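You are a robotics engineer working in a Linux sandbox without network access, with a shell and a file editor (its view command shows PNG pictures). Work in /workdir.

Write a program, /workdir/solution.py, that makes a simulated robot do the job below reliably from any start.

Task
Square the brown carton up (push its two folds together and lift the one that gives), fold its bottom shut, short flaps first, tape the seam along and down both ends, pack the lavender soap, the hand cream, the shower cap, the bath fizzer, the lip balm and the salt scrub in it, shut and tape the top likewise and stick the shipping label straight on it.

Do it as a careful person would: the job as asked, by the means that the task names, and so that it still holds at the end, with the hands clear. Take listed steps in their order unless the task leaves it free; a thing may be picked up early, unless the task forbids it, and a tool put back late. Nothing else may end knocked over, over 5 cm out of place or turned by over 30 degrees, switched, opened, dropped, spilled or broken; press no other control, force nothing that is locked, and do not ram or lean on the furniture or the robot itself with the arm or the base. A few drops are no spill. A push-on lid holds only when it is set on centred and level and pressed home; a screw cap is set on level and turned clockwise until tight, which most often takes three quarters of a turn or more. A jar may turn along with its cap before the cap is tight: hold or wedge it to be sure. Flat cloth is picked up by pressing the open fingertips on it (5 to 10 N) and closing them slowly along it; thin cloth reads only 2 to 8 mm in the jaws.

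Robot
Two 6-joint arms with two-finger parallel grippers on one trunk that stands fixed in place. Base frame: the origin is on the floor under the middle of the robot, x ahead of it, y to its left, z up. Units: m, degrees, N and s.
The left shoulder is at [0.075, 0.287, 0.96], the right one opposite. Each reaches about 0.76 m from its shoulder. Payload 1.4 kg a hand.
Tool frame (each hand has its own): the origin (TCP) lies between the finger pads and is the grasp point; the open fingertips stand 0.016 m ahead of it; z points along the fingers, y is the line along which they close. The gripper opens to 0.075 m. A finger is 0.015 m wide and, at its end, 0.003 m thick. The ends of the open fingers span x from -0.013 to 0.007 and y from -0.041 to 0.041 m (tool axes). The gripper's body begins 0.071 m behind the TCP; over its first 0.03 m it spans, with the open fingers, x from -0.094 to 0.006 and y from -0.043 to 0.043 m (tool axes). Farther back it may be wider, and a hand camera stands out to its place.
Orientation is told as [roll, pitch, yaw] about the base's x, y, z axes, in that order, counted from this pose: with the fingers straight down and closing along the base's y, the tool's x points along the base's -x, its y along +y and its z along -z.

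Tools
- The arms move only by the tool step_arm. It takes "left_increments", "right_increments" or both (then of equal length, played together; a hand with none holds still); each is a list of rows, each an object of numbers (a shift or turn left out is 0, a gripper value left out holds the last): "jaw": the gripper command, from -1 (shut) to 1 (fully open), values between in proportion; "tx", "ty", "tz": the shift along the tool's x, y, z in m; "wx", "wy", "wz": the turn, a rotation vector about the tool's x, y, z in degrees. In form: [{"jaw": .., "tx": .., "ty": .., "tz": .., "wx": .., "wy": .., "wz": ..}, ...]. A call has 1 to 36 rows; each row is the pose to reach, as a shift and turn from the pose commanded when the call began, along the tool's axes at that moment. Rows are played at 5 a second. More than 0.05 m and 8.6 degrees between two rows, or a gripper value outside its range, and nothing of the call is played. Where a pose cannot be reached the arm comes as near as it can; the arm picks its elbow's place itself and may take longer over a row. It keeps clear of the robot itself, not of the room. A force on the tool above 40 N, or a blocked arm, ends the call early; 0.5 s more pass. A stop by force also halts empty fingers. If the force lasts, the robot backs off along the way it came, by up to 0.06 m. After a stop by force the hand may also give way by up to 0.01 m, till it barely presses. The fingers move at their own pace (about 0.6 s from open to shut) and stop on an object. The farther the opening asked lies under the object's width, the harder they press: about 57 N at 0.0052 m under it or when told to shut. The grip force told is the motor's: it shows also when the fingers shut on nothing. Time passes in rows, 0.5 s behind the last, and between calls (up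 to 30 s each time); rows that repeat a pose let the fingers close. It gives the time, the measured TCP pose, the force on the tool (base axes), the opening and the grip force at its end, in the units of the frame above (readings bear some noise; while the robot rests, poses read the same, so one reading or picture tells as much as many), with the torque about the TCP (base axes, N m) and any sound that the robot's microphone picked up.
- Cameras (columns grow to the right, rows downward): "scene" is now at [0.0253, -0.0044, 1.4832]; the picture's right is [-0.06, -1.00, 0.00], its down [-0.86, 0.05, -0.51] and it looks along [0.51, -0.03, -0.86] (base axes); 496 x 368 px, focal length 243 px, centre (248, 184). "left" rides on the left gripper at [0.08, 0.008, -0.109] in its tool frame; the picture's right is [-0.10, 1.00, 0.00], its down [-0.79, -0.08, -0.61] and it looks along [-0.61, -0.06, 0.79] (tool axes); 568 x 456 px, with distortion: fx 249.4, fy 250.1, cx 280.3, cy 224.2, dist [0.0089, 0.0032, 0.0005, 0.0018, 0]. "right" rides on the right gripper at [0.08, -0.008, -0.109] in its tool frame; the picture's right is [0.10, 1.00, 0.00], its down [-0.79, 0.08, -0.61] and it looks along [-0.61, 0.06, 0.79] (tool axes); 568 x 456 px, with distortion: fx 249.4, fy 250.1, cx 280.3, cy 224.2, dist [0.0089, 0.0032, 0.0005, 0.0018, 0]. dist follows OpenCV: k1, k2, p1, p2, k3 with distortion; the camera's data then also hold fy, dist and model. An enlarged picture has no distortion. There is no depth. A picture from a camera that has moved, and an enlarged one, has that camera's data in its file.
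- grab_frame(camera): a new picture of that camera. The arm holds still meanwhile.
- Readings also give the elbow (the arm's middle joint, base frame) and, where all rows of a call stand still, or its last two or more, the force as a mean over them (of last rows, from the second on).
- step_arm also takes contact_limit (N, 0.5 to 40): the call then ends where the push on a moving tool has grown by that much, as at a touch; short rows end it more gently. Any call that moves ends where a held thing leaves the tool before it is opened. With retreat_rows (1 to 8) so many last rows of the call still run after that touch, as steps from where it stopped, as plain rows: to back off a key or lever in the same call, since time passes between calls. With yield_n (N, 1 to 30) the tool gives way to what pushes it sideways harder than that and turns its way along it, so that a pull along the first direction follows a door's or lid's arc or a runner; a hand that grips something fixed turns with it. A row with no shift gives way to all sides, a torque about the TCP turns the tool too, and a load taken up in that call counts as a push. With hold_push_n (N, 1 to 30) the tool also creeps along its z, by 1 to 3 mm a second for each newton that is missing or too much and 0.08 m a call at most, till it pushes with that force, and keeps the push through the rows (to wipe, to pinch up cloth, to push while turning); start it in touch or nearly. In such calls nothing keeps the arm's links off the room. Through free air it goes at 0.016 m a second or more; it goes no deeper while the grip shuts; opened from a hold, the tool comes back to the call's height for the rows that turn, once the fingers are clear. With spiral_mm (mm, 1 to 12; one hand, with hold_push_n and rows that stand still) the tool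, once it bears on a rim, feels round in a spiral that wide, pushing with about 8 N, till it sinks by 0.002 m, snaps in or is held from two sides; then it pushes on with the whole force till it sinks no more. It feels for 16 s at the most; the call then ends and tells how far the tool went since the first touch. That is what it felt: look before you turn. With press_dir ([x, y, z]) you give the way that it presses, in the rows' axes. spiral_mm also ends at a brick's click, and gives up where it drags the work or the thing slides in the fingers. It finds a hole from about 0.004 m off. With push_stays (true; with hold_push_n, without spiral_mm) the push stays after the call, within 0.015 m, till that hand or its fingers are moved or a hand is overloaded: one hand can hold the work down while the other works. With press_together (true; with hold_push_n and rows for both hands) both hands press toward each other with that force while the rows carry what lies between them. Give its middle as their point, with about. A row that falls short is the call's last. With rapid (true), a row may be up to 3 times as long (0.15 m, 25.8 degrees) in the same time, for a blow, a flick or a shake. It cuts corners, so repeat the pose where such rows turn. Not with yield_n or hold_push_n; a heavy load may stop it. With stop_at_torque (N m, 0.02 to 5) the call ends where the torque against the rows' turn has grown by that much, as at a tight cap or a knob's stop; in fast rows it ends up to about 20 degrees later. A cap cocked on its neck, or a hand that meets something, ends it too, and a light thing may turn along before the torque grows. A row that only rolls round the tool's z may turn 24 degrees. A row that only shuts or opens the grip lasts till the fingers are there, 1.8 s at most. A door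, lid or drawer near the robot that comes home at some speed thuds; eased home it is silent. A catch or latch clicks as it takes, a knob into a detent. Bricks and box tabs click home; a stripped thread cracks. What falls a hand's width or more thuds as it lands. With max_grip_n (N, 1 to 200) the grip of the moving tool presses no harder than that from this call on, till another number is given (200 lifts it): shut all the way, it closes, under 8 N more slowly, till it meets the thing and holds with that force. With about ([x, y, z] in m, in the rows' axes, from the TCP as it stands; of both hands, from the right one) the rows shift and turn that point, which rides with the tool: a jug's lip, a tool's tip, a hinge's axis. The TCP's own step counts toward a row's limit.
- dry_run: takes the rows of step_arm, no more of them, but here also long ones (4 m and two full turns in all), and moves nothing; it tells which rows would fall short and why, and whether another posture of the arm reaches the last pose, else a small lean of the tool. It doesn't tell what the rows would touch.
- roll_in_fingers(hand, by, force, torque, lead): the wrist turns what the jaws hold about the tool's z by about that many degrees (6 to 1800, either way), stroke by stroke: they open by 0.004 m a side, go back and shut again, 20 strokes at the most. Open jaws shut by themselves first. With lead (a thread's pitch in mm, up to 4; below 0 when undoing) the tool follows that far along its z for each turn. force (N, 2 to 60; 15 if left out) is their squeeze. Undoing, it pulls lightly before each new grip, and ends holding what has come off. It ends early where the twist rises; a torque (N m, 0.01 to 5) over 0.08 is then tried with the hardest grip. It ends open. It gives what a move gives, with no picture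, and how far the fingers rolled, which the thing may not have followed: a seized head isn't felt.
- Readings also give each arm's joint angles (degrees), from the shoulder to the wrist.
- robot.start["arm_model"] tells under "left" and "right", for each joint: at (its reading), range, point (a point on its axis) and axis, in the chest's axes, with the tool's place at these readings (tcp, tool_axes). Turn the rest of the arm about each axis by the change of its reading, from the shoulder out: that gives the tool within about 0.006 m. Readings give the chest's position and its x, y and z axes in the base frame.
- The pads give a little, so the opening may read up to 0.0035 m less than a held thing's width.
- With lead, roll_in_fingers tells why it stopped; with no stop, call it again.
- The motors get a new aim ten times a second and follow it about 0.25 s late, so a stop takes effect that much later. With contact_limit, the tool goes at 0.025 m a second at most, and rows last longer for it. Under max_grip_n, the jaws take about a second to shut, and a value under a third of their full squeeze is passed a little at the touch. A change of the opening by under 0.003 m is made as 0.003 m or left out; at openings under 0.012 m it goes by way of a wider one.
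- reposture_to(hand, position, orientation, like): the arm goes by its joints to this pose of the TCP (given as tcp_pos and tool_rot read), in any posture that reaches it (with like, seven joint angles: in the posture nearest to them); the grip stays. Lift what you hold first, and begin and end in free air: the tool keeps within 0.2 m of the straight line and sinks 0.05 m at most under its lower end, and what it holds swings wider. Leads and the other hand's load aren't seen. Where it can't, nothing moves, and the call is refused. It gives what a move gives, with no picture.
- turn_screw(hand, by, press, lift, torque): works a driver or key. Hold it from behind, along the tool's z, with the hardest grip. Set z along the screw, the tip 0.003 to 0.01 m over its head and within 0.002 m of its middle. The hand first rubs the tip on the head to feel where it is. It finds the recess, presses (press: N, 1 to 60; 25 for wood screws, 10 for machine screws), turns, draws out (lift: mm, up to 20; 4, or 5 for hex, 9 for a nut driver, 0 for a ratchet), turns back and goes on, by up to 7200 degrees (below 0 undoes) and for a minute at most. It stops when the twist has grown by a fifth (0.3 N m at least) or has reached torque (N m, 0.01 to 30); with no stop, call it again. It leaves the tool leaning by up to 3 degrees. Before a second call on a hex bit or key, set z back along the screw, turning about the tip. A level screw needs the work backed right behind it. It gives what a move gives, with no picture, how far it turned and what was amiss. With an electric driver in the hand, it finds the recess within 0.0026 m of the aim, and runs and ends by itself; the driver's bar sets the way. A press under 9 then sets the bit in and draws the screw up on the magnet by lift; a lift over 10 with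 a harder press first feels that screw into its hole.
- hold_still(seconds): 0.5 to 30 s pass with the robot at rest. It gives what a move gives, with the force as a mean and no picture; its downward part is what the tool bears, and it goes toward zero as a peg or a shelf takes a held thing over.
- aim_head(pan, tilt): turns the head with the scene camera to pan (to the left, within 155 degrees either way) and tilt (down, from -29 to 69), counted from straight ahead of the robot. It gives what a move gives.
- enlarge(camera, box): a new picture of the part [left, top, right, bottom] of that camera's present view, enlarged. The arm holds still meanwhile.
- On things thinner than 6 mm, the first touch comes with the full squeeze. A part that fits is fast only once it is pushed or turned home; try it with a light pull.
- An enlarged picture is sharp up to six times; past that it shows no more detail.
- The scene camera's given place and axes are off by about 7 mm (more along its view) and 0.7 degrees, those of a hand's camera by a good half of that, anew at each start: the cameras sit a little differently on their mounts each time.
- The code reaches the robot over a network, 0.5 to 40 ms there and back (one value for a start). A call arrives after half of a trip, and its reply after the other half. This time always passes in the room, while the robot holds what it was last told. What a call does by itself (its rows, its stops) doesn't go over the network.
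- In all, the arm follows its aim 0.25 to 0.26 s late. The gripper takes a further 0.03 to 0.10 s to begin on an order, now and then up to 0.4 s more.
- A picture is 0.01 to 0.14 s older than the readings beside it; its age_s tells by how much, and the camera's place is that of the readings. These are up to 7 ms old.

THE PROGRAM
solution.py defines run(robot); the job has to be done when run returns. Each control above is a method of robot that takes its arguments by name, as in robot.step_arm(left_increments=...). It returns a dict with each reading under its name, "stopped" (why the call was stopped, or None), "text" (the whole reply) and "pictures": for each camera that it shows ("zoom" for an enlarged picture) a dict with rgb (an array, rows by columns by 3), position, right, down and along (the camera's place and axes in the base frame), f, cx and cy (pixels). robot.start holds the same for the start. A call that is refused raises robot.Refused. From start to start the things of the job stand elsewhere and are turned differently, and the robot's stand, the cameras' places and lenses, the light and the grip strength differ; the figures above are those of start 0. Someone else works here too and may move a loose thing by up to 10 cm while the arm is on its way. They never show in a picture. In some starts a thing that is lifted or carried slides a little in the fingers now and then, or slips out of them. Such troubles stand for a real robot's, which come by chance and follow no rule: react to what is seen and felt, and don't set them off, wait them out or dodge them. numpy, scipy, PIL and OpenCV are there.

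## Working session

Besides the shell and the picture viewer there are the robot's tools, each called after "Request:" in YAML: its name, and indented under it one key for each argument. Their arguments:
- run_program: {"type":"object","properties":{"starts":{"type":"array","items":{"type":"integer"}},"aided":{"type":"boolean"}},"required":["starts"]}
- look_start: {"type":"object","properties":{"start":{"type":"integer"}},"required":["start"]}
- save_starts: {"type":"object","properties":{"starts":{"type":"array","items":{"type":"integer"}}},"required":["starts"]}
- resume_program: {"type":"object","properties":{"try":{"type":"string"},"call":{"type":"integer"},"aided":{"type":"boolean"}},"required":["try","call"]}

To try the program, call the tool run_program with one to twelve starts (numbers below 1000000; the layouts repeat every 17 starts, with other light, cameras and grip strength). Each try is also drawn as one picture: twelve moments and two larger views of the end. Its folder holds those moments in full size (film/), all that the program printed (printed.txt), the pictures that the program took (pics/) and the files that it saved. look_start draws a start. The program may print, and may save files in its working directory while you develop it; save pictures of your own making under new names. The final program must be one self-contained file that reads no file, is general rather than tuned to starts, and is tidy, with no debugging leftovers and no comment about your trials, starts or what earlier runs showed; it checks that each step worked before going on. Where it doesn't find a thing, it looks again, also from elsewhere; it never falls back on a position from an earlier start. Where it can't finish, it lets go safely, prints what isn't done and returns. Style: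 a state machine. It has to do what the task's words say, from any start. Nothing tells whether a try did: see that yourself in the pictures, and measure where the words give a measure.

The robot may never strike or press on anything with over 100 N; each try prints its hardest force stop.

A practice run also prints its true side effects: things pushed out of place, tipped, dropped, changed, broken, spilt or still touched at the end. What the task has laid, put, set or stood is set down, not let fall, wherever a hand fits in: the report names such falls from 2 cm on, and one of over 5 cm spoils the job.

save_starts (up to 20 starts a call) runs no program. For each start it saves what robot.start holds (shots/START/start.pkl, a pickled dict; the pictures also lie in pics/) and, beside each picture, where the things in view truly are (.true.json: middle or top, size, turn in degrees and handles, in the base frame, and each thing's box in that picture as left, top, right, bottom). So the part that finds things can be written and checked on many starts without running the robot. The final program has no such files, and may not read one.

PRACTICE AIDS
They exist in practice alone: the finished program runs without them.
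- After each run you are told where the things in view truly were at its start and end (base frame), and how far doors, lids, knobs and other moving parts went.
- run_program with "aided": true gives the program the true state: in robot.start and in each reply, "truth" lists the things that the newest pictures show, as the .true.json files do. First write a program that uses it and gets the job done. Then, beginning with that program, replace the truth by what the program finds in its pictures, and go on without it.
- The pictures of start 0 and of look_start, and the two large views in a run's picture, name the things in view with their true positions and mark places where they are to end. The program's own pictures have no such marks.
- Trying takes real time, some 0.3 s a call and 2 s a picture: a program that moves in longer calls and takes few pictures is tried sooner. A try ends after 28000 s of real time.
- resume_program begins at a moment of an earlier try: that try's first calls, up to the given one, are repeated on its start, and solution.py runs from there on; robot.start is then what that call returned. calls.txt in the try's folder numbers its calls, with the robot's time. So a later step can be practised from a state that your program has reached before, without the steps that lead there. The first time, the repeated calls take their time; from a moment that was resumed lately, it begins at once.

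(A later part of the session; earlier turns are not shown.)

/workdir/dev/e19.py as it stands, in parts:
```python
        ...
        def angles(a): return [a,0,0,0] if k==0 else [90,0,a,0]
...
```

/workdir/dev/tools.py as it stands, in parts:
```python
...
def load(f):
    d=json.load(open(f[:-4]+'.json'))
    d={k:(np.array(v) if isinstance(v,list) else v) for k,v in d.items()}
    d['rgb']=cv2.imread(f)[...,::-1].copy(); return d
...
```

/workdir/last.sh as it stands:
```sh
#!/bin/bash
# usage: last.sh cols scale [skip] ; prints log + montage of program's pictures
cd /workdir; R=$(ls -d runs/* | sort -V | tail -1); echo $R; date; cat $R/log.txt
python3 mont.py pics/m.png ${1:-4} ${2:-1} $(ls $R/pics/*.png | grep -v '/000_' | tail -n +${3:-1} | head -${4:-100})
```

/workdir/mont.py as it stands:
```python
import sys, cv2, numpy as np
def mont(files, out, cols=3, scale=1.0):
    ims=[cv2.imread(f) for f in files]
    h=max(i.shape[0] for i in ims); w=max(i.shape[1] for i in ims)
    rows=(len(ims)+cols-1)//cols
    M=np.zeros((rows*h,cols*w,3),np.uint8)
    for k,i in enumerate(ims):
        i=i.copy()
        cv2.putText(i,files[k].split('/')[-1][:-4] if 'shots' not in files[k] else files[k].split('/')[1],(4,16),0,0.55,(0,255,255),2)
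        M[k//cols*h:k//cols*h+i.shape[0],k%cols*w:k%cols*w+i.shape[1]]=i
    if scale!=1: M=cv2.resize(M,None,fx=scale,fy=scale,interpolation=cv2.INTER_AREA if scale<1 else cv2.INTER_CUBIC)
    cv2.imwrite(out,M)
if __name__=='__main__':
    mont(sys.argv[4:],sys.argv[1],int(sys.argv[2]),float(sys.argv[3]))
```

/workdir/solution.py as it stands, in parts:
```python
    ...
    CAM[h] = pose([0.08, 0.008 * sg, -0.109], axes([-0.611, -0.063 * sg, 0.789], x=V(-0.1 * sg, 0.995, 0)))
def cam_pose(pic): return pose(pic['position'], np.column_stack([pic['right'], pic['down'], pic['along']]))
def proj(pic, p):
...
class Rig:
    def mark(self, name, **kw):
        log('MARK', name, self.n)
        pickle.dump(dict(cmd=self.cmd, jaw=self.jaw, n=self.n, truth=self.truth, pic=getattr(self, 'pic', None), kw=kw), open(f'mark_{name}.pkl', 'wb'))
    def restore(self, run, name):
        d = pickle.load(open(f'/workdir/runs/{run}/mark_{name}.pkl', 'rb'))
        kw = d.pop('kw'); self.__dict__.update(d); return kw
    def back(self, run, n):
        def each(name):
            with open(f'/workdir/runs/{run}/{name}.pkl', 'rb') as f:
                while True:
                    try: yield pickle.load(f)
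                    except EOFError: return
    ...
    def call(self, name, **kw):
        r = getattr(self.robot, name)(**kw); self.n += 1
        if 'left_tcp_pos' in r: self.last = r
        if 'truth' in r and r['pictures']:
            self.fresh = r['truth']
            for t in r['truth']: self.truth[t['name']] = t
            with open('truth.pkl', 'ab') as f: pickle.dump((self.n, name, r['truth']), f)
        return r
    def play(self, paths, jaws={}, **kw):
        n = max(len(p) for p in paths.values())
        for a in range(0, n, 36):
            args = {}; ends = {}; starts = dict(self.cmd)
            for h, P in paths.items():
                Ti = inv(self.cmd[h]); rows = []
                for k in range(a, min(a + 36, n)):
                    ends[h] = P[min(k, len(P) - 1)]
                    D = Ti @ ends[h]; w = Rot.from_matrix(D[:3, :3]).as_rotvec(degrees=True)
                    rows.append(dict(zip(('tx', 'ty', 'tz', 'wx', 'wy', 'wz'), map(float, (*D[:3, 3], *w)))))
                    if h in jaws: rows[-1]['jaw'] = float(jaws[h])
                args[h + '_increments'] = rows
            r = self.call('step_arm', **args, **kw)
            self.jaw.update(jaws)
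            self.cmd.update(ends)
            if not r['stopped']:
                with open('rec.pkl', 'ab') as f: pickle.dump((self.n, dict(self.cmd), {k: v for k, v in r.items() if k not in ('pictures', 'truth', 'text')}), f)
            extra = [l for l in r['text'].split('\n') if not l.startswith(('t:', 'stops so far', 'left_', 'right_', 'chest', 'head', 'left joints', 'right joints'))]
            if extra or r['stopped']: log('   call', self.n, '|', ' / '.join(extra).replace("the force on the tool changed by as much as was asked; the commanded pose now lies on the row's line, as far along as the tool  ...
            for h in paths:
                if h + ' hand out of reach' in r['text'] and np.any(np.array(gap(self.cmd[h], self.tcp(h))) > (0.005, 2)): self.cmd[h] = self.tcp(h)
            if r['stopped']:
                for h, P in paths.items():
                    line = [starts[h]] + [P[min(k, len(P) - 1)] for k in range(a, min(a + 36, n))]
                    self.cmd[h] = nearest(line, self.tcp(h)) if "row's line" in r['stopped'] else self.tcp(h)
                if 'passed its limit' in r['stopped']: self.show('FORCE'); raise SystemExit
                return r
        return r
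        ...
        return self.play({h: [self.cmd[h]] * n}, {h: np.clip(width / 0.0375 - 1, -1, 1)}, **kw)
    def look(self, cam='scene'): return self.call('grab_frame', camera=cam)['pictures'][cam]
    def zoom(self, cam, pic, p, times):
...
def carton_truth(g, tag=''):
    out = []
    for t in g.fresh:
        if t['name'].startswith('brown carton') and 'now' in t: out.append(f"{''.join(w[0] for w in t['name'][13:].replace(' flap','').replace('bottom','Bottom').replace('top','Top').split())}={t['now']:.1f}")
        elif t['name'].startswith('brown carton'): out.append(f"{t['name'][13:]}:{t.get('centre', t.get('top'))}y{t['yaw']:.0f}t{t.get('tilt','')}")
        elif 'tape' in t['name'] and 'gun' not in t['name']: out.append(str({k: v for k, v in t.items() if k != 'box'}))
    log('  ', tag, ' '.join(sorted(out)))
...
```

```bash
mkdir -p /workdir/src; cd /workdir/src; cat > a_geo.py <<'E'
import cv2
import numpy as np
from scipy import sparse
from scipy.sparse.csgraph import connected_components
from scipy.spatial.transform import Rotation

# ---------------------------------------------------------------- geometry

X, Y, Z = np.eye(3)
TABLE = 0.74


class Trouble(Exception):
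    """A step did not work."""


def V(*a):
    return np.array(a, float)


def unit(v):
    return np.asarray(v, float) / np.linalg.norm(v)


def sin(deg):
    return np.sin(np.radians(deg))


def cos(deg):
    return np.cos(np.radians(deg))


def wrap(deg, period=360):
    return (deg + period / 2) % period - period / 2


def heading(v):
    return np.degrees(np.arctan2(v[1], v[0]))


def turn(axis, deg):
    return Rotation.from_rotvec(unit(axis) * np.radians(deg)).as_matrix()


def spin(k, deg):
    """Turns about axis k by an angle or an array of angles."""
    R = np.zeros(np.shape(deg) + (3, 3))
    i, j = (k + 1) % 3, (k + 2) % 3
    R[..., k, k] = 1
    R[..., i, i] = R[..., j, j] = cos(deg)
    R[..., j, i], R[..., i, j] = sin(deg), -sin(deg)
    return R


def axes(z, x=None, y=None):
    z = unit(z)
    x = np.cross(y, z) if x is None else x
    x = unit(x - z * np.dot(x, z))
    return np.column_stack([x, np.cross(z, x), z])


def pose(p=(0, 0, 0), R=np.eye(3)):
    T = np.eye(4)
    T[:3, :3], T[:3, 3] = R, p
    return T


def flat(x, y, yaw, z=TABLE):
    return pose([x, y, z], spin(2, yaw))


def inv(T):
    return pose(-T[:3, :3].T @ T[:3, 3], T[:3, :3].T)


def at(T, p):
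    return np.asarray(p, float) @ T[:3, :3].T + T[:3, 3]


def shifted(T, d):
    return pose(T[:3, 3] + d, T[:3, :3])


def about(T, point, axis, deg):
    R = turn(axis, deg)
    return pose(point + R @ (T[:3, 3] - point), R @ T[:3, :3])


def rotvec(R):
    return Rotation.from_matrix(R).as_rotvec()


def gap(A, B):
    """Distance and angle between two poses."""
    return V(np.linalg.norm(A[:3, 3] - B[:3, 3]), np.degrees(np.linalg.norm(rotvec(A[:3, :3].T @ B[:3, :3]))))


def blend(A, B, s):
    R = Rotation.from_rotvec(rotvec(A[:3, :3].T @ B[:3, :3]) * s).as_matrix()
    return pose(A[:3, 3] + s * (B[:3, 3] - A[:3, 3]), A[:3, :3] @ R)


def block(T, lo, hi):
    """A box given by two corners in the frame T."""
    return inv(T @ pose((V(*lo) + V(*hi)) / 2)), np.abs(V(*hi) - V(*lo)) / 2


# -------------------------------------------------------------- kinematics

HANDS = ('left', 'right')
SIDE = {'left': 1.0, 'right': -1.0}
OTHER = {'left': 'right', 'right': 'left'}
DOWN = np.diag([-1.0, 1, -1])
FLANGE = np.array([[0.0, 0, 1], [0, 1, 0], [-1, 0, 0]])
TOOL = V(0.044, 0, 0.1663)
TIP = V(0, 0, 0.016)
LIMITS = np.array([[-148, 173], [-88, 118], [2, 175], [-88, 88], [2, 178], [-118, 118.0]])
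SERVO = np.radians(V(350, 330, 330, 17, 17, 10))   # N m per degree between a joint and its command
FLEX = V(0, 0.04, 0.04, 0.45, 0.85, 0.8)           # degrees per N m that the motors do not read


def rpy(angles):
    return Rotation.from_euler('xyz', angles, degrees=True).as_matrix() @ DOWN


def tip(p, R, side=0.0):
    """The tool pose that has its fingertips, or the one at tool y = side, at p."""
    return pose(np.asarray(p, float) - R @ (TIP + Y * side), R)


def tip_of(T, side=0.0):
    return at(T, TIP + Y * side)


def links(h, Q):
    """For postures Q: the places of the joints from the shoulder out, and the axes of the link behind each."""
    s = SIDE[h]
    R1 = spin(2, -s * Q[..., 0])
    R2 = R1 @ spin(1, Q[..., 1])
    R3 = R2 @ spin(1, Q[..., 2] - 90)
    R4 = R3 @ spin(1, Q[..., 3])
    R5 = R4 @ spin(2, s * (Q[..., 4] - 90)) @ spin(0, -s * Q[..., 5]) @ FLANGE
    shoulder = V(0.06, 0.3 * s, 0.96) + R1 @ V(0.02, 0, 0)
    elbow = shoulder + R2 @ V(0, 0, 0.264)
    wrist = elbow + R3 @ V(0.245, 0, 0.06)
    return (shoulder, elbow, wrist, wrist + R4 @ V(0.074, 0, 0)), (R2, R3, R4, R5)


def fk(h, q):
    p, R = links(h, q)
    return pose(p[3] + R[3] @ TOOL, R[3])


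def ik(h, T):
    """The postures for tool poses, and the room that each leaves to the nearest limit (about in degrees)."""
    s, R = SIDE[h], T[..., :3, :3]
    w = T[..., :3, 3] - R @ TOOL - V(0.06, 0.3 * s, 0.96)
    swing = np.degrees(np.arctan2(w[..., 1], w[..., 0]))
    M = spin(2, -swing) @ R @ FLANGE.T
    yaw = np.degrees(np.arcsin(np.clip(M[..., 1, 0], -1, 1)))
    pitch = np.degrees(np.arctan2(-M[..., 2, 0], M[..., 0, 0]))
    roll = np.degrees(np.arctan2(-M[..., 1, 2], M[..., 1, 1]))
    out, up = np.hypot(w[..., 0], w[..., 1]) - 0.02 - 0.074 * cos(pitch), w[..., 2] + 0.074 * sin(pitch)
    d, a, b = np.hypot(out, up), 0.264, np.hypot(0.245, 0.06)
    q2 = np.degrees(np.arctan2(out, up) - np.arccos(np.clip((a * a + d * d - b * b) / (2 * a * d), -1, 1)))
    q3 = 180 + np.degrees(np.arctan2(0.06, 0.245) - np.arccos(np.clip((a * a + b * b - d * d) / (2 * a * b), -1, 1)))
    Q = np.stack([-s * swing, q2, q3, wrap(pitch - q2 - q3 + 90), 90 + s * yaw, -s * roll], -1)
    return Q, np.minimum(np.minimum(Q - LIMITS[:, 0], LIMITS[:, 1] - Q).min(-1), (a + b - d) * 333)


def jacobian(h, q, point):
    """The motion of a point on the tool, and the tool's turn, for a radian of each joint."""
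    s = SIDE[h]
    p, R = links(h, q)
    axis = np.array([-s * Z, R[0][:, 1], R[0][:, 1], R[0][:, 1], s * R[2][:, 2], -s * R[3][:, 2]])
    origin = np.array([V(0.06, 0.3 * s, 0.96), *p, p[3]])
    return np.r_[np.cross(axis, point - origin).T, axis.T]


def weight(h, q):
    """The torques of the arm's own weight on its joints."""
    (shoulder, elbow, wrist, flange), R = links(h, q)
    parts = [(1.0, (shoulder + elbow) / 2, 2), (0.9, (elbow + wrist) / 2, 3), (0.4, wrist, 3), (0.4, flange, 4),
             (0.8, flange + R[3] @ (TOOL + V(-0.032, 0, -0.092)), 6)]
    return sum(-9.81 * mass * jacobian(h, q, p)[2] * (np.arange(6) < n) for mass, p, n in parts)


E
cat > b_plan.py <<'E'
# ---------------------------------------------------------------- planning

FIXED = [block(pose(), (-0.08, -0.425, 0.85), (0.157, 0.425, 0.895)), block(pose(), (-0.075, -0.035, 0.89), (0, 0.035, 1.6)),
         block(pose(), (-0.08, -0.07, 1.4), (0.08, 0.07, 1.6)), block(pose(), (0.1, -1, 0.6), (1.2, 1, TABLE))]
POSTURES = np.array([turn(spin(2, way) @ X, lean) @ spin(2, roll) @ DOWN for lean in range(0, 71, 10)
                     for way in np.linspace(0, 360, max(1, int(36 * sin(lean))), endpoint=False) for roll in range(0, 360, 15)])


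def hand_balls(width, tips=True):
    """Balls (x, y, z, radius in the tool frame) that stand for a gripper, with or without its fingertips."""
    finger = ((0.0145, -0.008, 0.0015), (0.003, -0.014, 0.003), (-0.01, -0.022, 0.0045), (-0.03, -0.048, 0.0075),
              (-0.045, -0.074, 0.01), (-0.06, -0.1, 0.012))
    out = [(x, s * (width / 2 + r), z, r) for s in (-1, 1) for z, back, r in finger[0 if tips else 2:]
           for x in np.linspace(back + r, 0.006 - r, 2 + int(-back / 0.03))]
    out += [(x, y, -0.081, 0.011) for x in np.linspace(-0.084, -0.004, 4) for y in (-0.033, 0, 0.033)]
    out += [(-0.044, 0, z, 0.036) for z in (-0.115, -0.14)]
    return np.array(out + [(0.088, 0, -0.12, 0.02)] + [(x, 0, -0.13, 0.01) for x in (0.005, 0.03, 0.055)])


def balls(h, Q, hand):
    """Centres (postures x balls x 3) and radii of the balls that stand for an arm."""
    (shoulder, elbow, wrist, flange), R = links(h, np.atleast_2d(Q))
    root = elbow + R[1] @ V(0.05, 0, 0.06)
    arm = [shoulder + (elbow - shoulder) * k for k in (0.5, 0.75, 1)] + [root + (wrist - root) * k for k in np.linspace(0, 1, 6)]
    arm += [flange + R[2] @ (Z * z) for z in (0, 0.04, 0.07)]
    tool = flange[:, None] + (hand[:, :3] + TOOL) @ R[3].transpose(0, 2, 1)
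    return np.concatenate([np.stack(arm, 1), tool], 1), np.r_[0.05, 0.05, 0.06, [0.04] * 5, 0.047, [0.04] * 3, hand[:, 3]]


def arm_at(h, T, width=0.0):
    P, r = balls(h, ik(h, T)[0], hand_balls(width))
    return P[0], r


def clearance(P, r, blocks, other=None):
    """The least distance of each posture's balls from the boxes and from the balls of the other arm."""
    best = np.full(len(P), 9.0)
    for Ti, half in blocks:
        d = np.abs(at(Ti, P)) - half
        best = np.minimum(best, (np.linalg.norm(np.maximum(d, 0), axis=-1) + np.minimum(d.max(-1), 0) - r).min(1))
    if other is not None:
        O, radius = other
        d = np.sqrt(np.maximum((P * P).sum(-1)[..., None] + (O * O).sum(-1) - 2 * P @ O.T, 0))
        best = np.minimum(best, (d - r[:, None] - radius).min((1, 2)))
    return best


def route(h, start, goal, hand, blocks, other, margin=0.025):
    """Postures from start to goal that keep the margin, or as much of it as the two ends allow."""
    scale, rng = V(1.5, 1.5, 1.2, 0.7, 0.6, 0.4), np.random.default_rng(0)

    def free(Q):
        return clearance(*balls(h, Q, hand), blocks, other)

    def clear(a, b):
        Q = a + (b - a) * np.linspace(0, 1, 2 + int(np.abs((b - a) * scale).max() / 3))[:, None]
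        near_ends = [c + 0.0005 * np.linalg.norm((Q - q) * scale, axis=1) for c, q in zip(ends, (start, goal))]
        return np.all(free(Q) >= np.minimum(margin, np.minimum(*near_ends)))

    ends = np.minimum(free([start, goal]) - 0.002, margin)
    if clear(start, goal):
        return [start, goal]
    trees = [[start]], [[goal]]
    for k in range(2000):
        q = start + (goal - start) * rng.uniform(-0.1, 1.1) + rng.normal(size=6) * (6 + k * 0.04) / scale
        q = np.clip(q, LIMITS[:, 0] + 6, LIMITS[:, 1] - 6)
        if free(q)[0] < margin:
            continue
        near = [min(tree, key=lambda way: np.linalg.norm((way[-1] - q) * scale) + 10 * len(way)) for tree in trees]
        linked = [clear(way[-1], q) for way in near]
        if all(linked):
            way, out, i = near[0] + [q] + near[1][::-1], [start], 0
            while i < len(way) - 1:
                i = next(j for j in range(len(way) - 1, i, -1) if j == i + 1 or clear(way[i], way[j]))
                out.append(way[i])
            return out
        for tree, way, ok in zip(trees, near, linked):
            if ok:
                tree.append(way + [q])
    raise Trouble(f'there is no free way for the {h} arm')


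def trace(h, points, scenes, others=None, width=0.0, side=0.0, cost_of=None, R=POSTURES):
    """Tool poses that take a fingertip through the points with reach and clearance to spare, turning little on the way."""
    hand, quat, stages = hand_balls(width, tips=False), Rotation.from_matrix(R).as_quat(), []
    for k, p in enumerate(points):
        T = np.tile(np.eye(4), (len(R), 1, 1))
        T[:, :3, :3], T[:, :3, 3] = R, p - R @ (TIP + Y * side)
        Q, room = ik(h, T)
        ok = np.flatnonzero(room > min(2, room.max() - 3))
        cost = 2 * np.maximum(0, 1 - room[ok] / 20) ** 2 + (0 if cost_of is None else cost_of(k, R[ok]))
        clear = clearance(*balls(h, Q[ok], hand), FIXED + list(scenes[k % len(scenes)]))
        cost += 2 * np.maximum(0, 1 - clear / 0.015) ** 2
        keep = np.argsort(cost)[:400]
        ok, cost, clear, back = ok[keep], cost[keep], clear[keep], None
        if others is not None:
            apart = clearance(*balls(h, Q[ok], hand), [], others[k % len(others)])
            cost += 3 * np.maximum(0, 1 - apart / 0.035) ** 2
            clear = np.minimum(clear, apart)  # dev
        if stages:
            move = np.degrees(2 * np.arccos(np.minimum(1, np.abs(quat[ok] @ quat[stages[-1][0]].T))))
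            total = stages[-1][1] + move / 60 + 0.3 * (move / 20) ** 2
            back, cost = total.argmin(1), cost + total.min(1)
        stages.append((ok, cost, back, T[ok], room[ok], clear))
    i, out = stages[-1][1].argmin(), []
    notes = []  # dev
    for _, _, back, T, room, clear in stages[::-1]:
        out.append(T[i])
        notes.append(f'{room[i]:.0f}/{clear[i] * 1000:.0f}')  # dev
        i = i if back is None else back[i]
    log('   trace', h, round(stages[-1][1].min(), 1), *notes[::-1])  # dev
    return out[::-1]


def choose(h, options, scenes, width=0.0, other=None, cost=0.0, hand=None):
    """Which path (options x steps x poses) has the most reach and clearance to spare; scenes holds each step's boxes."""
    Q, room = ik(h, np.asarray(options))
    room, hand = room.min(1), hand_balls(width, tips=False) if hand is None else hand
    ok = np.argsort(np.broadcast_to(cost, len(room)) - np.minimum(room, 20) / 15)[:400]
    clear, apart = np.full(len(room), -1.0), np.full(len(room), 9.0)
    steps = [balls(h, Q[ok, k], hand) for k in range(Q.shape[1])]
    clear[ok] = np.min([clearance(*b, FIXED + list(scenes[k % len(scenes)])) for k, b in enumerate(steps)], 0)
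    apart[ok] = np.min([clearance(*b, [], other) for b in steps], 0)
    spare = np.array([room / 15, clear / 0.01, apart / 0.03])
    i = int((np.minimum(spare.min(0), 1) + 0.1 * np.minimum(spare, 2).sum(0) - cost).argmax())
    log('   choose', h, i, f'room {room[i]:.0f} clear {clear[i] * 1000:.0f} apart {apart[i] * 1000:.0f}')  # dev
    return i


E
cat > c_arms.py <<'E'
# -------------------------------------------------------------------- arms

class Arms:
    """The two arms, addressed by where the tools truly are.

    The joints are soft, so each command is the aim plus a bias that is learnt from the readings
    as the arm goes, plus the lead that it takes to push with a wanted force."""

    def __init__(self, robot):
        self.robot, self.last = robot, robot.start
        self.zero = {h: np.zeros(6) for h in HANDS}
        self.bias = {h: np.zeros(6) for h in HANDS}
        self.push = {h: np.zeros(3) for h in HANDS}
        self.load = {h: np.zeros((0, 4)) for h in HANDS}
        self.sent = {h: self.read(h) for h in HANDS}
        self.aim = {h: self.tcp(h) for h in HANDS}

    def call(self, name, **args):
        reply = getattr(self.robot, name)(**args)
        if 'left_tcp_pos' in reply:
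            self.last = reply
        return reply

    def read(self, h):
        return pose(self.last[h + '_tcp_pos'], rpy(self.last[h + '_tool_rot']))

    def width(self, h):
        return self.last[h + '_width']

    def strain(self, h):
        """The torques with which the motors press toward their command."""
        return SERVO * (ik(h, self.sent[h])[0] - ik(h, self.read(h))[0])

    def joints(self, h):
        q = ik(h, self.read(h))[0]
        return q + self.zero[h] + FLEX * (weight(h, q) - self.strain(h))

    def tcp(self, h):
        return fk(h, self.joints(h))

    def force(self, h):
        """The force with which the tool pushes on its work."""
        return -np.array(self.last[h + '_force'])

    def body(self, h):
        P, r = balls(h, self.joints(h), np.r_[hand_balls(self.width(h)), self.load[h]])
        return P[0], r

    def command(self, h, T):
        q = ik(h, T)[0]
        lead = jacobian(h, q, tip_of(T))[:3].T @ self.push[h] * (1 / SERVO + FLEX)
        return fk(h, q - self.zero[h] - FLEX * weight(h, q) + self.bias[h] + lead)

    def move(self, paths, v=0.2, w=40, rest=0, width=None, **options):
        """Takes each hand through its list of poses, together; tells whether a touch ended it early."""
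        paths = {h: P if isinstance(P, list) else [P] for h, P in paths.items()}
        rows = {h: [(self.sent[h], self.aim[h])] for h in paths}
        for k in range(max(map(len, paths.values()))):
            goal = {h: P[min(k, len(P) - 1)] for h, P in paths.items()}
            ends = {h: (rows[h][-1], (self.command(h, T), T)) for h, T in goal.items()}
            n = max(1, int(np.ceil(max(max(gap(a[0], b[0]) * 5 / (v, w)) for a, b in ends.values()) - 0.01)))
            for h, (a, b) in ends.items():
                rows[h] += [(blend(a[0], b[0], i / n), blend(a[1], b[1], i / n)) for i in range(1, n + 1)]
        rows = {h: R[1:] + R[-1:] * rest for h, R in rows.items()}
        return any(self.send({h: R[k:k + 36] for h, R in rows.items()}, width or {}, options)
                   for k in range(0, max(map(len, rows.values())), 36))

    def send(self, rows, width, options):
        args, before = {}, {h: (self.sent[h], self.aim[h]) for h in rows}
        for h, R in rows.items():
            steps = [inv(self.sent[h]) @ T for T, _ in R]
            values = [map(float, (*D[:3, 3], *np.degrees(rotvec(D[:3, :3])))) for D in steps]
            jaw = {'jaw': float(np.clip(width[h] / 0.0375 - 1, -1, 1))} if h in width else {}
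            args[h + '_increments'] = [dict(zip(('tx', 'ty', 'tz', 'wx', 'wy', 'wz'), row), **jaw) for row in values]
        reply = self.call('step_arm', **args, **options)
        stopped = reply['stopped'] or ''
        for h, R in rows.items():
            self.sent[h], self.aim[h] = R[-1]
            if "row's line" in stopped:
                line = [(blend(a[0], b[0], s), blend(a[1], b[1], s)) for a, b in zip([before[h]] + R, R) for s in np.linspace(0, 1, 11)]
                self.sent[h], self.aim[h] = min(line, key=lambda p: np.hypot(*(gap(p[0], self.read(h)) * (1, 0.002))))
            elif stopped or (h + ' hand out of reach' in reply['text'] and any(gap(self.sent[h], self.read(h)) > (0.005, 2))):
                self.sent[h], self.bias[h], self.push[h] = self.read(h), np.zeros(6), np.zeros(3)
                self.aim[h] = self.tcp(h)
        if stopped and "row's line" not in stopped:
            raise Trouble(stopped)
        return bool(stopped)

    def learn(self, h, most, gain=0.7):
        """Adds what the tool is off its aim to the bias, except along a wanted push; most (N) bounds the force that this takes."""
        q, T = self.joints(h), self.tcp(h)
        J = jacobian(h, q, tip_of(T))
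        error = np.r_[tip_of(self.aim[h]) - tip_of(T), rotvec(self.aim[h][:3, :3] @ T[:3, :3].T)]
        n = unit(self.push[h]) if self.push[h].any() else np.zeros(3)
        self.aim[h] = shifted(self.aim[h], -n * (n @ error[:3]))
        error[:3] -= n * (n @ error[:3])
        bias = self.bias[h] + gain * np.degrees(np.linalg.lstsq(J, error, rcond=0.01)[0])
        wrench = np.linalg.lstsq(J.T, SERVO * bias, rcond=0.01)[0]
        wrench[:3] -= n * (n @ wrench[:3])
        wrench[:3] *= min(1, most / max(np.linalg.norm(wrench[:3]), 1e-9))
        wrench[3:] *= min(1, 0.1 * most / max(np.linalg.norm(wrench[3:]), 1e-9))
        self.bias[h] = J.T @ wrench / SERVO

    def follow(self, paths, hold=(), most=12, v=0.08, w=30, **options):
        """Like move, but pose by pose, learning the bias on the way; the hands in hold keep their place."""
        paths = {h: P if isinstance(P, list) else [P] for h, P in paths.items()}
        for k in range(max(map(len, paths.values()))):
            goal = {h: self.aim[h] for h in hold} | {h: P[min(k, len(P) - 1)] for h, P in paths.items()}
            self.move(goal, v, w, **options)
            for h in goal:
                self.learn(h, most)

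    def settle(self, *hands, near=0.0012, most=6):
        for _ in range(4):
            if all(np.linalg.norm(tip_of(self.tcp(h)) - tip_of(self.aim[h])) < near for h in hands):
                return
            for h in hands:
                self.learn(h, most)
            self.move({h: self.aim[h] for h in hands})

    def relax(self, *hands):
        """Stops pushing: the tools are to stay where they are."""
        for h in hands:
            self.aim[h], self.bias[h], self.push[h] = self.tcp(h), np.zeros(6), np.zeros(3)

    def grip(self, h, width, rows=4, **options):
        self.move({h: self.aim[h]}, rest=rows - 1, width={h: width}, **options)

    def touch(self, h, way, force=3):
        return self.move({h: shifted(self.aim[h], way)}, v=0.02, contact_limit=force)

    def travel(self, h, goal, blocks=(), width=None):
        """Takes a hand through free air to a pose, round the boxes and the other arm."""
        q, room = ik(h, goal)
        if room < 0:
            raise Trouble(f'a pose is out of reach of the {h} arm')
        hand = np.r_[hand_balls(max(self.width(h), width or 0)), self.load[h]]
        way, path = route(h, ik(h, self.aim[h])[0], q, hand, FIXED + list(blocks), self.body(OTHER[h])), []
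        for a, b in zip(way, way[1:]):
            fine = [fk(h, a + (b - a) * s) for s in np.linspace(0, 1, 11)]
            n = max(1, int(np.ceil(10 * max(max(gap(A, B) * 5 / (0.2, 38)) for A, B in zip(fine, fine[1:])))))
            path += [fk(h, a + (b - a) * k / n) for k in range(1, n + 1)]
        self.bias[h], self.push[h] = np.zeros(6), np.zeros(3)
        self.move({h: path}, v=0.24, w=42, width=None if width is None else {h: width})


PARK = {h: pose([0.1, 0.62 * s, 1.0], rpy([0, 0, 60 * s])) for h, s in SIDE.items()}


E
cat > dev_rig.py <<'E'
import pickle, os, time
np.set_printoptions(precision=4, suppress=True, linewidth=170)
def log(*a):
    with open('log.txt', 'a') as f: print(*a, file=f)
def each(run, name):
    with open(f'/workdir/runs/{run}/{name}.pkl', 'rb') as f:
        while True:
            try: yield pickle.load(f)
            except EOFError: return
def cam_pose(pic): return pose(pic['position'], np.column_stack([pic['right'], pic['down'], pic['along']]))
def proj(pic, p):
    d = at(inv(cam_pose(pic)), p)
    return np.stack([pic['cx'] + pic['f'] * d[..., 0] / d[..., 2], pic['cy'] + pic.get('fy', pic['f']) * d[..., 1] / d[..., 2]], -1)
ZERO11 = {'left': V(-0.14, 0.47, -0.63, 2.5, -0.18, -1.65), 'right': V(-0.12, 0.0, 0.12, 1.37, -0.19, -0.53)}
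def mm(p): return (np.asarray(p) * 1000).round().astype(int)
class Dev(Arms):
    KEEP = ('zero', 'bias', 'push', 'load', 'sent', 'aim', 'n', 'truth')
    def __init__(self, robot):
        self.n = 0; self.truth = {}; super().__init__(robot)
    def call(self, name, **kw):
        r = super().call(name, **kw); self.n += 1
        if 'truth' in r and r['pictures']:
            self.fresh = r['truth']
            for t in r['truth']: self.truth[t['name']] = t
            with open('truth.pkl', 'ab') as f: pickle.dump((self.n, name, r['truth']), f)
        if name == 'step_arm':
            extra = [l for l in r['text'].split('\n') if not l.startswith(('t:', 'stops so far', 'left_', 'right_', 'chest', 'head', 'left joints', 'right joints'))]
            if extra: log('   call', self.n, '|', ' / '.join(extra).replace("the force on the tool changed by as much as was asked; the commanded pose now lies on the row's line, as far along as the tool got", 'CONTACT')[:300])
        return r
    def mark(self, name, **kw):
        log('MARK', name, self.n); pickle.dump(({k: getattr(self, k) for k in self.KEEP}, kw), open(f'mark_{name}.pkl', 'wb'))
    def restore(self, run, name):
        d, kw = pickle.load(open(f'/workdir/runs/{run}/mark_{name}.pkl', 'rb')); self.__dict__.update(d); return kw
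    def old(self, run, n):
        for k, cmd, r in each(run, 'rec'):
            if k <= n: self.sent = dict(cmd)
        for k, name, things in each(run, 'truth'):
            if k <= n: self.truth.update({t['name']: t for t in things})
        self.n = n; self.zero = ZERO11; self.aim = {h: self.tcp(h) for h in HANDS}
    def show(self, tag='', hands=HANDS, F=None):
        out = []
        for h in hands:
            T = self.tcp(h); R = np.eye(3) if F is None else F[:3, :3].T; p = tip_of(T) if F is None else at(inv(F), tip_of(T))
            out.append(f"{h[0]} {mm(p)} e{mm(R @ (tip_of(T) - tip_of(self.aim[h])))} {gap(T, self.aim[h])[1]:.0f}d F{(R @ self.force(h)).round().astype(int)} w{self.width(h) * 1000:.0f}")
        log(f'[{self.n}] {tag}', ' | '.join(out))
    def snap(self, p, times=2.5, tag=''):
        if not hasattr(self, 'pic'): self.pic = self.call('grab_frame', camera='scene')['pictures']['scene']
        u, v = proj(self.pic, p); H, W = self.pic['rgb'].shape[:2]; a, b = W / times / 2, H / times / 2
        u = np.clip(u, a, W - a); v = np.clip(v, b, H - b)
        self.call('enlarge', camera='scene', box=[int(u - a), int(v - b), int(u + a), int(v + b)]); self.tell(tag)
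    def peek(self, h, tag=''):
        pic = self.call('grab_frame', camera=h)['pictures'][h]; self.tell(tag); return pic
    def tell(self, tag=''):
        out = []
        for t in self.fresh:
            if t['name'].startswith('brown carton') and 'now' in t: out.append(f"{''.join(w[0] for w in t['name'][13:].replace(' flap','').replace('bottom','Bottom').replace('top','Top').split())}={t['now']:.0f}")
            elif t['name'] == 'brown carton': out.append(f"{mm(t['centre'])}y{t['yaw']:.0f}t{t.get('tilt','')}")
            elif 'tape' in t['name']: out.append(str({k: v for k, v in t.items() if k not in ('box', 'size')}))
        log('     ', tag, ' '.join(sorted(out)))
def check(h, Ts, blocks=(), width=0.0, other=None, tag=''):
    Q, room = ik(h, np.array(Ts))
    log('   check', tag, h, 'room', room.round(), 'clear', mm(clearance(*balls(h, Q, hand_balls(width, False)), FIXED[:3] + list(blocks))), 'apart', mm(clearance(*balls(h, Q, hand_balls(width)), [], other)) if other is not None else '')
def true_stand(g, th=90):
    c = g.truth['brown carton']; R = turn(Z, c['yaw'] + 180)
    return pose(V(*c['centre'][:2], TABLE) + R @ V(-0.075 * cos(th), -0.075 * sin(th) - 0.00175, 0), R)
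def run(robot):
    g = Dev(robot)
    try: trial(g)
    except Trouble as e:
        log('TROUBLE', e); g.show()
E
cat > lib.py <<'E'
import glob, json
for f in sorted(glob.glob('/workdir/src/[a-z]_*.py')) + ['/workdir/src/dev_rig.py']: exec(open(f).read())
exec(open('/workdir/dev/tools.py').read().split('\n', 1)[1])
log = print
E
cat > mk.sh <<'E'
#!/bin/bash
cd /workdir/src; cat [a-z]_*.py dev_rig.py "$@" > /workdir/solution.py; python3 -c "import ast;ast.parse(open('/workdir/solution.py').read())"
E
chmod +x mk.sh
cat > d_carton.py <<'E'
# ------------------------------------------------------- the carton's shape

HALF = V(0.11, 0.075)      # half the inner length and width
FLAP, CARD = 0.075, 0.0035
WALL = 0.101               # height of the long walls; the short ones end CREASE lower at the shut end
CREASE = 0.007
FAR, LEFT, NEAR, RIGHT = range(4)


def flap_frame(S, rim, which, deg):
    """A flap of the standing carton S: origin in the middle of its crease, z up the flap, x out of its outer face."""
    return S @ flat(0, 0, 90 * which, 0) @ pose([HALF[which % 2], 0, rim - CREASE * (1 - which % 2)], spin(1, -deg))


def carton_blocks(S, rim, angles, solid=False):
    out = [block(S, (-0.115, -0.08, 0), (0.115, 0.08, rim))] if solid else []
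    for k, deg in enumerate(angles):
        w = HALF[1 - k % 2]
        if deg is not None:
            out.append(block(flap_frame(S, rim, k, deg), (0, -w, 0), (0.004, w, FLAP)))
        if not solid:
            out.append(block(flap_frame(S, rim, k, 0), (0, -w, -rim), (0.004, w, 0)))
    return out


E
cat > /tmp/t.py <<'E'
exec(open('/workdir/src/lib.py').read())
q=V(20,30,90,40,70,30)
for h in HANDS:
    T=fk(h,q); print(ik(h,T)); J=jacobian(h,q,T[:3,3])
    print(np.abs(J-np.array([np.r_[fk(h,q+.001*e)[:3,3]-T[:3,3],rotvec(fk(h,q+.001*e)[:3,:3]@T[:3,:3].T)]/np.radians(.001) for e in np.eye(6)]).T).max(), weight(h,q))
for rim in (0.176,0.1045):
  for yaw in (35,45,55):
    S=flat(0.39,0.02,yaw)
    for sg in (1,-1):
      for roll in (-15,0,15):
        R=S[:3,:3]@spin(0,roll)@axes([sg*cos(50),0,-sin(50)],x=Z); T=tip(at(S,[sg*0.06,0.015,rim]),R)
        print(rim,yaw,sg,roll,[np.round(x) for x in ik('left',T)],[np.round(x) for x in ik('left',shifted(T,Z*0.08))][1],mm(clearance(*balls('left',ik('left',T)[0],hand_balls(0,False)),FIXED+carton_blocks(S,rim,(None,0,None,40)))))
E
python3 /tmp/t.py
```

```text
(array([20., 30., 90., 40., 70., 30.]), np.float64(36.64225905125944))
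3.3994822416158477e-06 [ 0.      9.1582  5.2735  0.4032  0.229  -0.0423]
(array([20., 30., 90., 40., 70., 30.]), np.float64(36.64225905125944))
3.3994822416158477e-06 [ 0.      9.1582  5.2735  0.4032  0.229  -0.0423]
0.176 35 1 -15 [array([ 52.,  24., 106.,  34., 129., -94.]), np.float64(24.0)] 24.0 [-1]
0.176 35 1 0 [array([ 52.,  33.,  90.,  55., 130., -93.]), np.float64(25.0)] 16.0 [-2]
0.176 35 1 15 [array([ 53.,  44.,  72.,  77., 131., -93.]), np.float64(11.0)] -6.0 [-10]
0.176 35 -1 -15 [array([27., 41., 77., 72., 49., 53.]), np.float64(16.0)] -1.0 [-1]
0.176 35 -1 0 [array([29., 51., 59., 90., 55., 57.]), np.float64(-2.0)] -22.0 [-8]
0.176 35 -1 15 [array([ 30.,  68.,  30., 114.,  60.,  62.]), np.float64(-26.0)] -42.0 [-10]
0.176 45 1 -15 [array([ 53.,  29.,  97.,  46., 132., -79.]), np.float64(39.0)] 25.0 [-1]
0.176 45 1 0 [array([ 53.,  39.,  80.,  68., 130., -80.]), np.float64(20.0)] 4.0 [-2]
0.176 45 1 15 [array([ 52.,  51.,  61.,  89., 128., -81.]), np.float64(-1.0)] -20.0 [-10]
0.176 45 -1 -15 [array([27., 34., 88., 59., 48., 66.]), np.float64(29.0)] 13.0 [-1]
0.176 45 -1 0 [array([28., 45., 70., 79., 52., 68.]), np.float64(9.0)] -8.0 [-2]
0.176 45 -1 15 [array([ 29.,  58.,  48., 100.,  56.,  71.]), np.float64(-12.0)] -38.0 [-10]
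0.176 55 1 -15 [array([ 54.,  35.,  87.,  59., 132., -65.]), np.float64(29.0)] 12.0 [-1]
0.176 55 1 0 [array([ 52.,  45.,  70.,  79., 128., -68.]), np.float64(9.0)] -9.0 [-2]
0.176 55 1 15 [array([ 51.,  58.,  47., 101., 124., -71.]), np.float64(-13.0)] -39.0 [-10]
0.176 55 -1 -15 [array([28., 28., 98., 45., 48., 80.]), np.float64(38.0)] 26.0 [-1]
0.176 55 -1 0 [array([28., 38., 81., 67., 50., 81.]), np.float64(21.0)] 4.0 [-2]
0.176 55 -1 15 [array([28., 50., 61., 88., 52., 82.]), np.float64(-0.0)] -19.0 [-10]
0.1045 35 1 -15 [array([ 52.,  32., 112.,  19., 129., -94.]), np.float64(24.0)] 24.0 [-1]
0.1045 35 1 0 [array([ 52.,  39.,  96.,  42., 130., -93.]), np.float64(25.0)] 25.0 [-2]
0.1045 35 1 15 [array([ 53.,  50.,  79.,  64., 131., -93.]), np.float64(24.0)] 10.0 [-10]
0.1045 35 -1 -15 [array([27., 47., 84., 59., 49., 53.]), np.float64(29.0)] 15.0 [-1]
0.1045 35 -1 0 [array([29., 56., 67., 77., 55., 57.]), np.float64(11.0)] -4.0 [-8]
0.1045 35 -1 15 [array([30., 69., 44., 98., 60., 62.]), np.float64(-10.0)] -29.0 [-10]
0.1045 45 1 -15 [array([ 53.,  36., 103.,  32., 132., -79.]), np.float64(39.0)] 39.0 [-1]
0.1045 45 1 0 [array([ 53.,  45.,  87.,  55., 130., -80.]), np.float64(33.0)] 19.0 [-2]
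0.1045 45 1 15 [array([ 52.,  56.,  68.,  76., 128., -81.]), np.float64(12.0)] -3.0 [-10]
0.1045 45 -1 -15 [array([27., 41., 94., 45., 48., 66.]), np.float64(41.0)] 28.0 [-1]
0.1045 45 -1 0 [array([28., 50., 78., 66., 52., 68.]), np.float64(22.0)] 8.0 [-2]
0.1045 45 -1 15 [array([29., 62., 58., 87., 56., 71.]), np.float64(1.0)] -14.0 [-10]
0.1045 55 1 -15 [array([ 54.,  42.,  94.,  46., 132., -65.]), np.float64(40.0)] 27.0 [-1]
0.1045 55 1 0 [array([ 52.,  50.,  77.,  67., 128., -68.]), np.float64(21.0)] 7.0 [-2]
0.1045 55 1 15 [array([ 51.,  62.,  57.,  88., 124., -71.]), np.float64(0.0)] -15.0 [-10]
0.1045 55 -1 -15 [array([ 28.,  36., 104.,  32.,  48.,  80.]), np.float64(38.0)] 38.0 [-1]
0.1045 55 -1 0 [array([28., 44., 88., 54., 50., 81.]), np.float64(34.0)] 20.0 [-2]
0.1045 55 -1 15 [array([28., 55., 69., 76., 52., 82.]), np.float64(12.0)] -2.0 [-10]
```

```bash
cd /workdir/src
cat > f_flaps.py <<'E'
def crease_short(g, S, rim, which, offset, other):
    """The left fingertips bend a short flap well past square, so that it stays more than half shut."""
    steps = (-28, -10, 0, 10, 20, 32, 45, 60, 75, 90, 105, 118, 128)
    points = [at(flap_frame(S, rim, which, a), [0.005, offset * np.interp(a, [60, 100], [1, 0]), 0.06]) for a in steps]

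    def angles(a):
        return (a, 0, other, 0) if which == FAR else (other, 0, a, 0)

    scenes = [carton_blocks(S, rim, angles(max(a, -10) + (20 if a < 50 else 5))) for a in steps]
    path = trace('left', points, scenes, [g.body('right')])
    g.travel('left', path[0], carton_blocks(S, rim, angles(0), solid=True), width=0)
    for a, b in ((1, 4), (4, 6), (6, 9), (9, 13)):
        g.follow({'left': path[a:b]}, hold=['right'])
        g.show(steps[b - 1], F=S); g.snap(at(S, Z * rim))  # dev
    g.relax('left')
    g.move({'left': path[10:4:-1]}, v=0.1)
    g.settle('right')


def bar(S, rim, up=0.0, lean=5):
    """The left tool with the slanting edge of its shut fingers lying along the seam."""
    R = S[:3, :3] @ spin(0, -lean) @ axes([cos(50), 0, -sin(50)], x=Z)
    return tip(at(S, [0.058, 0.012, rim + up]), R)


E
cat > x1.py <<'E'
def trial(g):
    g.old('030_start11',66); g.snap(V(.4,0,.92)); S=true_stand(g,73.7); rim=0.176; C=at(S,Z*rim)
    S=S@pose([-0.075*cos(73.7),-0.003,0]); log(S); g.relax('right')
    crease_short(g,S,rim,FAR,-0.05,0); g.snap(C)
    crease_short(g,S,rim,NEAR,0.0,62); g.snap(C); g.mark('two',S=S)
E
./mk.sh x1.py
```

```text
(no output)
```

Request:
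resume_program:
  try: "030_start11"
  call: 66
  aided: true

```text
start 11: the program ran to its end; ended at 135 s after 49 calls; force stops 0; side effects: pc carton back bottom is still touched; picture: runs/037_start11/film.png
truly, at the start (base frame, m): lavender soap middle [0.336, -0.424, 0.758], turned -1.0 degrees; brown carton inside top [0.382, 0.14, 0.818], turned -79.0 degrees; hand cream middle [0.356, -0.34, 0.759], turned -7.0 degrees; shower cap middle [0.342, -0.254, 0.757], turned -1.0 degrees; bath fizzer middle [0.457, -0.262, 0.762], turned -7.0 degrees; lip balm middle [0.459, -0.347, 0.754], turned -4.0 degrees; salt scrub middle [0.441, -0.428, 0.762], turned -4.0 degrees; shipping label middle [0.589, 0.221, 0.815], turned -99.0 degrees; brown carton front bottom flap middle [0.339, 0.132, 0.742], turned to 0.0 degrees (shut 90.0, open 0.0); brown carton back bottom flap middle [0.367, -0.015, 0.751], turned to 0.0 degrees (shut 90.0, open 0.0); brown carton left bottom flap middle [0.336, 0.167, 0.748], turned to 0.0 degrees (shut 90.0, open 0.0); brown carton right bottom flap middle [0.377, -0.049, 0.744], turned to -0.0 degrees (shut 90.0, open 0.0); gift tray middle [0.391, -0.342, 0.745], turned -4.0 degrees; brown carton back wall middle [0.454, 0.001, 0.751], turned to 178.0 degrees (shut 90.0, open 0.0); brown carton left wall middle [0.419, 0.183, 0.748], turned to 2.0 degrees (shut 90.0, open 0.0); brown carton right wall middle [0.461, -0.034, 0.744], turned to 2.0 degrees (shut 90.0, open 0.0)
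truly, at the end (base frame, m): brown carton middle [0.421, 0.108, 0.868], turned -145.0 degrees; brown carton inside top [0.464, 0.045, 0.914], turned -145.0 degrees; hand cream middle [0.356, -0.34, 0.759], turned -7.0 degrees; shower cap middle [0.342, -0.254, 0.757], turned -1.0 degrees; bath fizzer middle [0.457, -0.262, 0.762], turned -7.0 degrees; lip balm middle [0.459, -0.347, 0.754], turned -4.0 degrees; shipping label middle [0.589, 0.221, 0.815], turned -99.0 degrees; brown carton right bottom flap middle [0.33, -0.031, 0.951], turned to 1.3 degrees (shut 90.0, open 0.0); brown carton back bottom flap middle [0.424, -0.045, 0.957], turned to -0.3 degrees (shut 90.0, open 0.0); brown carton right wall middle [0.331, -0.031, 0.866], turned to 56.0 degrees (shut 90.0, open 0.0); brown carton back wall middle [0.426, -0.045, 0.868], turned to 124.0 degrees (shut 90.0, open 0.0); brown carton front bottom flap middle [0.418, 0.109, 0.957], turned to -1.5 degrees (shut 90.0, open 0.0); brown carton right top flap middle [0.332, -0.031, 0.781], turned to -1.1 degrees (shut 90.0, open 0.0); brown carton left bottom flap middle [0.51, 0.095, 0.955], turned to 5.1 degrees (shut 90.0, open 0.0); brown carton back top flap middle [0.427, -0.044, 0.78], turned to 1.3 degrees (shut 90.0, open 0.0); brown carton left wall middle [0.515, 0.095, 0.87], turned to 56.0 degrees (shut 90.0, open 0.0)
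truly, parts that move: brown carton front bottom flap turns from 90 (shut) to 0 (open) degrees: 0 at the start, -2.6 to 0.2 on the way, -1.5 at the end; brown carton back bottom flap turns from 90 (shut) to 0 (open) degrees: 0 at the start, -1.6 to 0.5 on the way, -0.3 at the end; brown carton left bottom flap turns from 90 (shut) to 0 (open) degrees: 0 at the start, 0 to 22.4 on the way, 5.1 at the end; brown carton right bottom flap turns from 90 (shut) to 0 (open) degrees: -0 at the start, -0 to 3.6 on the way, 1.3 at the end; brown carton back wall turns from 90 (shut) to 0 (open) degrees: 178 at the start, 89.5 to 178 on the way, 124 at the end; brown carton left wall turns from 90 (shut) to 0 (open) degrees: 2 at the start, 2 to 90.5 on the way, 56 at the end; brown carton right wall turns from 90 (shut) to 0 (open) degrees: 2 at the start, 2 to 90.5 on the way, 56 at the end; brown carton back top flap turns from 90 (shut) to 0 (open) degrees: -0 at the start, -1.8 to 3 on the way, 1.3 at the end
```

```bash
cd /workdir; ./last.sh 4 0.7 2
```

```text
runs/037_start11
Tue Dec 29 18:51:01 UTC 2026
       [376 101 867]y-145t90 bB=0 bT=-0 bw=106 fB=0 lB=0 lw=74 rB=-0 rT=-0 rw=74
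[[ 0.8192 -0.5736  0.      0.3855]
 [ 0.5736  0.8192  0.      0.014 ]
 [ 0.      0.      1.      0.74  ]
 [ 0.      0.      0.      1.    ]]
   trace left 3.0 16/37 18/22 20/24 22/27 24/29 27/31 31/31 34/18 24/23 18/19 16/17 24/15 25/8
[72] 10 l [ 99 -45 227] e[-5  5 -2] 2d F[0 0 2] w0 | r [-47 -64 233] e[-13   1   1] 3d F[ 5  0 -1] w3
       [370  98 867]y-145t90 bB=-0 bT=-0 bw=108 fB=-0 lB=9 lT=1 lw=72 rB=-0 rw=72
[75] 32 l [ 99 -65 237] e[ 16 -15  14] 6d F[-4  2 -1] w0 | r [-46 -64 233] e[-12   1   1] 3d F[ 4  0 -1] w3
       [367  98 867]y-145t90 bB=-0 bT=0 bw=107 fB=-0 lB=4 lT=1 lw=73 rB=-0 rw=73
[79] 75 l [ 82 -66 211] e[ 29 -35  22] 11d F[-7  2 -3] w0 | r [-61 -64 233] e[-27   1   1] 6d F[ 2  0 -3] w3
       [353  88 866]y-145t90 bB=-0 bT=1 bw=105 fB=-1 lB=10 lT=1 lw=75 rB=-0 rw=75
[84] 128 l [ 93 -51 164] e[ 34 -51  28] 15d F[-4  0 -9] w0 | r [-59 -63 233] e[-25   2   1] 6d F[-5 -1 -9] w3
       [342  88 866]y-144t90 bB=-1 bT=-1 bw=103 fB=-3 lB=22 lT=1 lw=77 rB=-0 rw=77
       [321  79 868]y-144t90 bB=-1 bT=1 bw=90 fB=-1 lB=14 lT=1 lw=90 rB=-0 rw=90
   trace left 7.0 44/42 46/26 48/28 49/28 50/23 50/15 52/23 53/15 53/9 54/9 54/4 53/4 54/-4
[96] 10 l [-105    0  230] e[0 0 1] 0d F[ 2  1 -1] w0 | r [-50 -62 233] e[-16   4   1] 4d F[-4 -1 -6] w3
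       [387 104 867]y-145t90 bB=-1 bT=1 bw=117 fB=-1 lB=7 lw=63 rB=3 rT=-0 rw=63
[99] 32 l [-79  11 212] e[  4  11 -11] 3d F[3 2 0] w0 | r [-50 -62 233] e[-16   4   1] 4d F[-3  0 -6] w3
       [420 105 868]y-145t90 bB=-1 bT=1 bw=129 fB=-2 lB=7 lw=51 rB=3 rT=-0 rw=51
[103] 75 l [-59  -9 196] e[-6 -9  6] 3d F[ 0 -3 -1] w0 | r [-48 -64 233] e[-14   1   1] 4d F[-3  1 -8] w3
       [470  92 866]y-146t90 bB=0 bT=3 bw=147 fB=-2 lB=5 lw=33 rB=2 rT=-1 rw=33
[108] 128 l [-68 -10 140] e[ -8 -10   4] 3d F[ 1 -1 -1] w0 | r [-47 -65 233] e[-13   0   1] 3d F[-6  0 -8] w3
       [465  94 867]y-145t90 bB=0 bT=2 bw=144 fB=-2 fT=0 lB=4 rB=1 rT=-1 rw=36
       [421 108 868]y-145t89 bB=-0 bT=1 bw=124 fB=-2 lB=5 lw=56 rB=1 rT=-1 rw=56
MARK two 115
```

```bash
cd /workdir/src; python3 - <<'E'
s=open('c_arms.py').read()
a=s.index('    def learn('); b=s.index('    def follow(')
s=s[:a]+'''    def learn(self, h, most, gain=0.7):
        """Adds to the bias what the tool is off its aim, or off its force along a wanted push; most (N) bounds it."""
        T, wanted = self.tcp(h), np.linalg.norm(self.push[h])
        J = jacobian(h, self.joints(h), tip_of(T))
        error = np.r_[tip_of(self.aim[h]) - tip_of(T), rotvec(self.aim[h][:3, :3] @ T[:3, :3].T)]
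        n = self.push[h] / max(wanted, 1e-9)
        error[:3] -= n * (n @ error[:3])
        step = np.degrees(np.linalg.lstsq(J, error, rcond=0.01)[0]) + J[:3].T @ n * (wanted - n @ self.force(h)) / SERVO
        bound = (V(2, 2, 2, 0.3, 0.3, 0.2) + most * V(0.45, 0.45, 0.4, 0.24, 0.17, 0.08)) / SERVO + (wanted > 0) * V(2, 2, 2, 0, 0, 0)
        self.bias[h] = np.clip(self.bias[h] + gain * step, -bound, bound)

'''+s[b:]
open('c_arms.py','w').write(s)
s=open('f_flaps.py').read()
a=s.index('def bar(')
s='''def crease_short(g, S, rim, which, other, skew):
    """The left fingertips bend a short flap well past square, so that it stays more than half shut.

    They start apart, which turns a skewed end wall square before the flap's corners can catch on the long flaps."""
    steps = (-22 - skew, -12, -3, 5, 13, 22, 32, 45, 60, 75, 90, 105, 118, 128)
    frames = [flap_frame(S, rim, which, a) for a in steps]
    offset = -0.03 if which == FAR else 0.02
    points = [at(F, [0.005, offset * np.interp(a, [60, 100], [1, 0]), np.interp(a, [30, 60], [0.054, 0.06])]) for a, F in zip(steps, frames)]

    def angles(a):
        return (a, 0, other, 0) if which == FAR else (other, 0, a, 0)

    def off_face(k, R):
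        y = R[:, :, 1] @ frames[max(k, 2)][:3, :3]
        return (steps[k] < 50) * ((y[:, 0] / 0.2) ** 2 + (np.maximum(np.abs(y[:, 2]) - 0.35, 0) / 0.1) ** 2)

    scenes = [carton_blocks(S, rim, angles(max(a, -10) + (20 if a < 50 else 5))) for a in steps]
    path = trace('left', points, scenes, [g.body('right')], width=0.03, cost_of=off_face)
    for k in range(8):
        y, n = path[k][:3, 1], frames[max(k, 2)][:3, 0]
        path[k] = about(path[k], points[k], np.cross(n, y), np.degrees(np.arcsin(y @ n)))
    check('left', path[:8], width=0.04, other=g.body('right'))  # dev
    g.travel('left', path[0], carton_blocks(S, rim, angles(0), solid=True), width=0.04)
    for a, b in ((1, 3), (3, 5), (5, 8), (8, 11), (11, 14)):
        if a == 8:
            g.grip('left', 0)
        g.follow({'left': path[a:b]}, hold=['right'])
        g.show(steps[b - 1], F=S); g.snap(at(S, Z * rim))  # dev
    g.relax('left')
    g.move({'left': path[11:5:-1]}, v=0.1)
    g.settle('right')


'''+s[a:]
open('f_flaps.py','w').write(s)
E
sed -i 's/FAR,-0.05,0)/FAR,0,15)/; s/NEAR,0.0,62)/NEAR,62,0)/' x1.py; ./mk.sh x1.py
```

```text
(no output)
```

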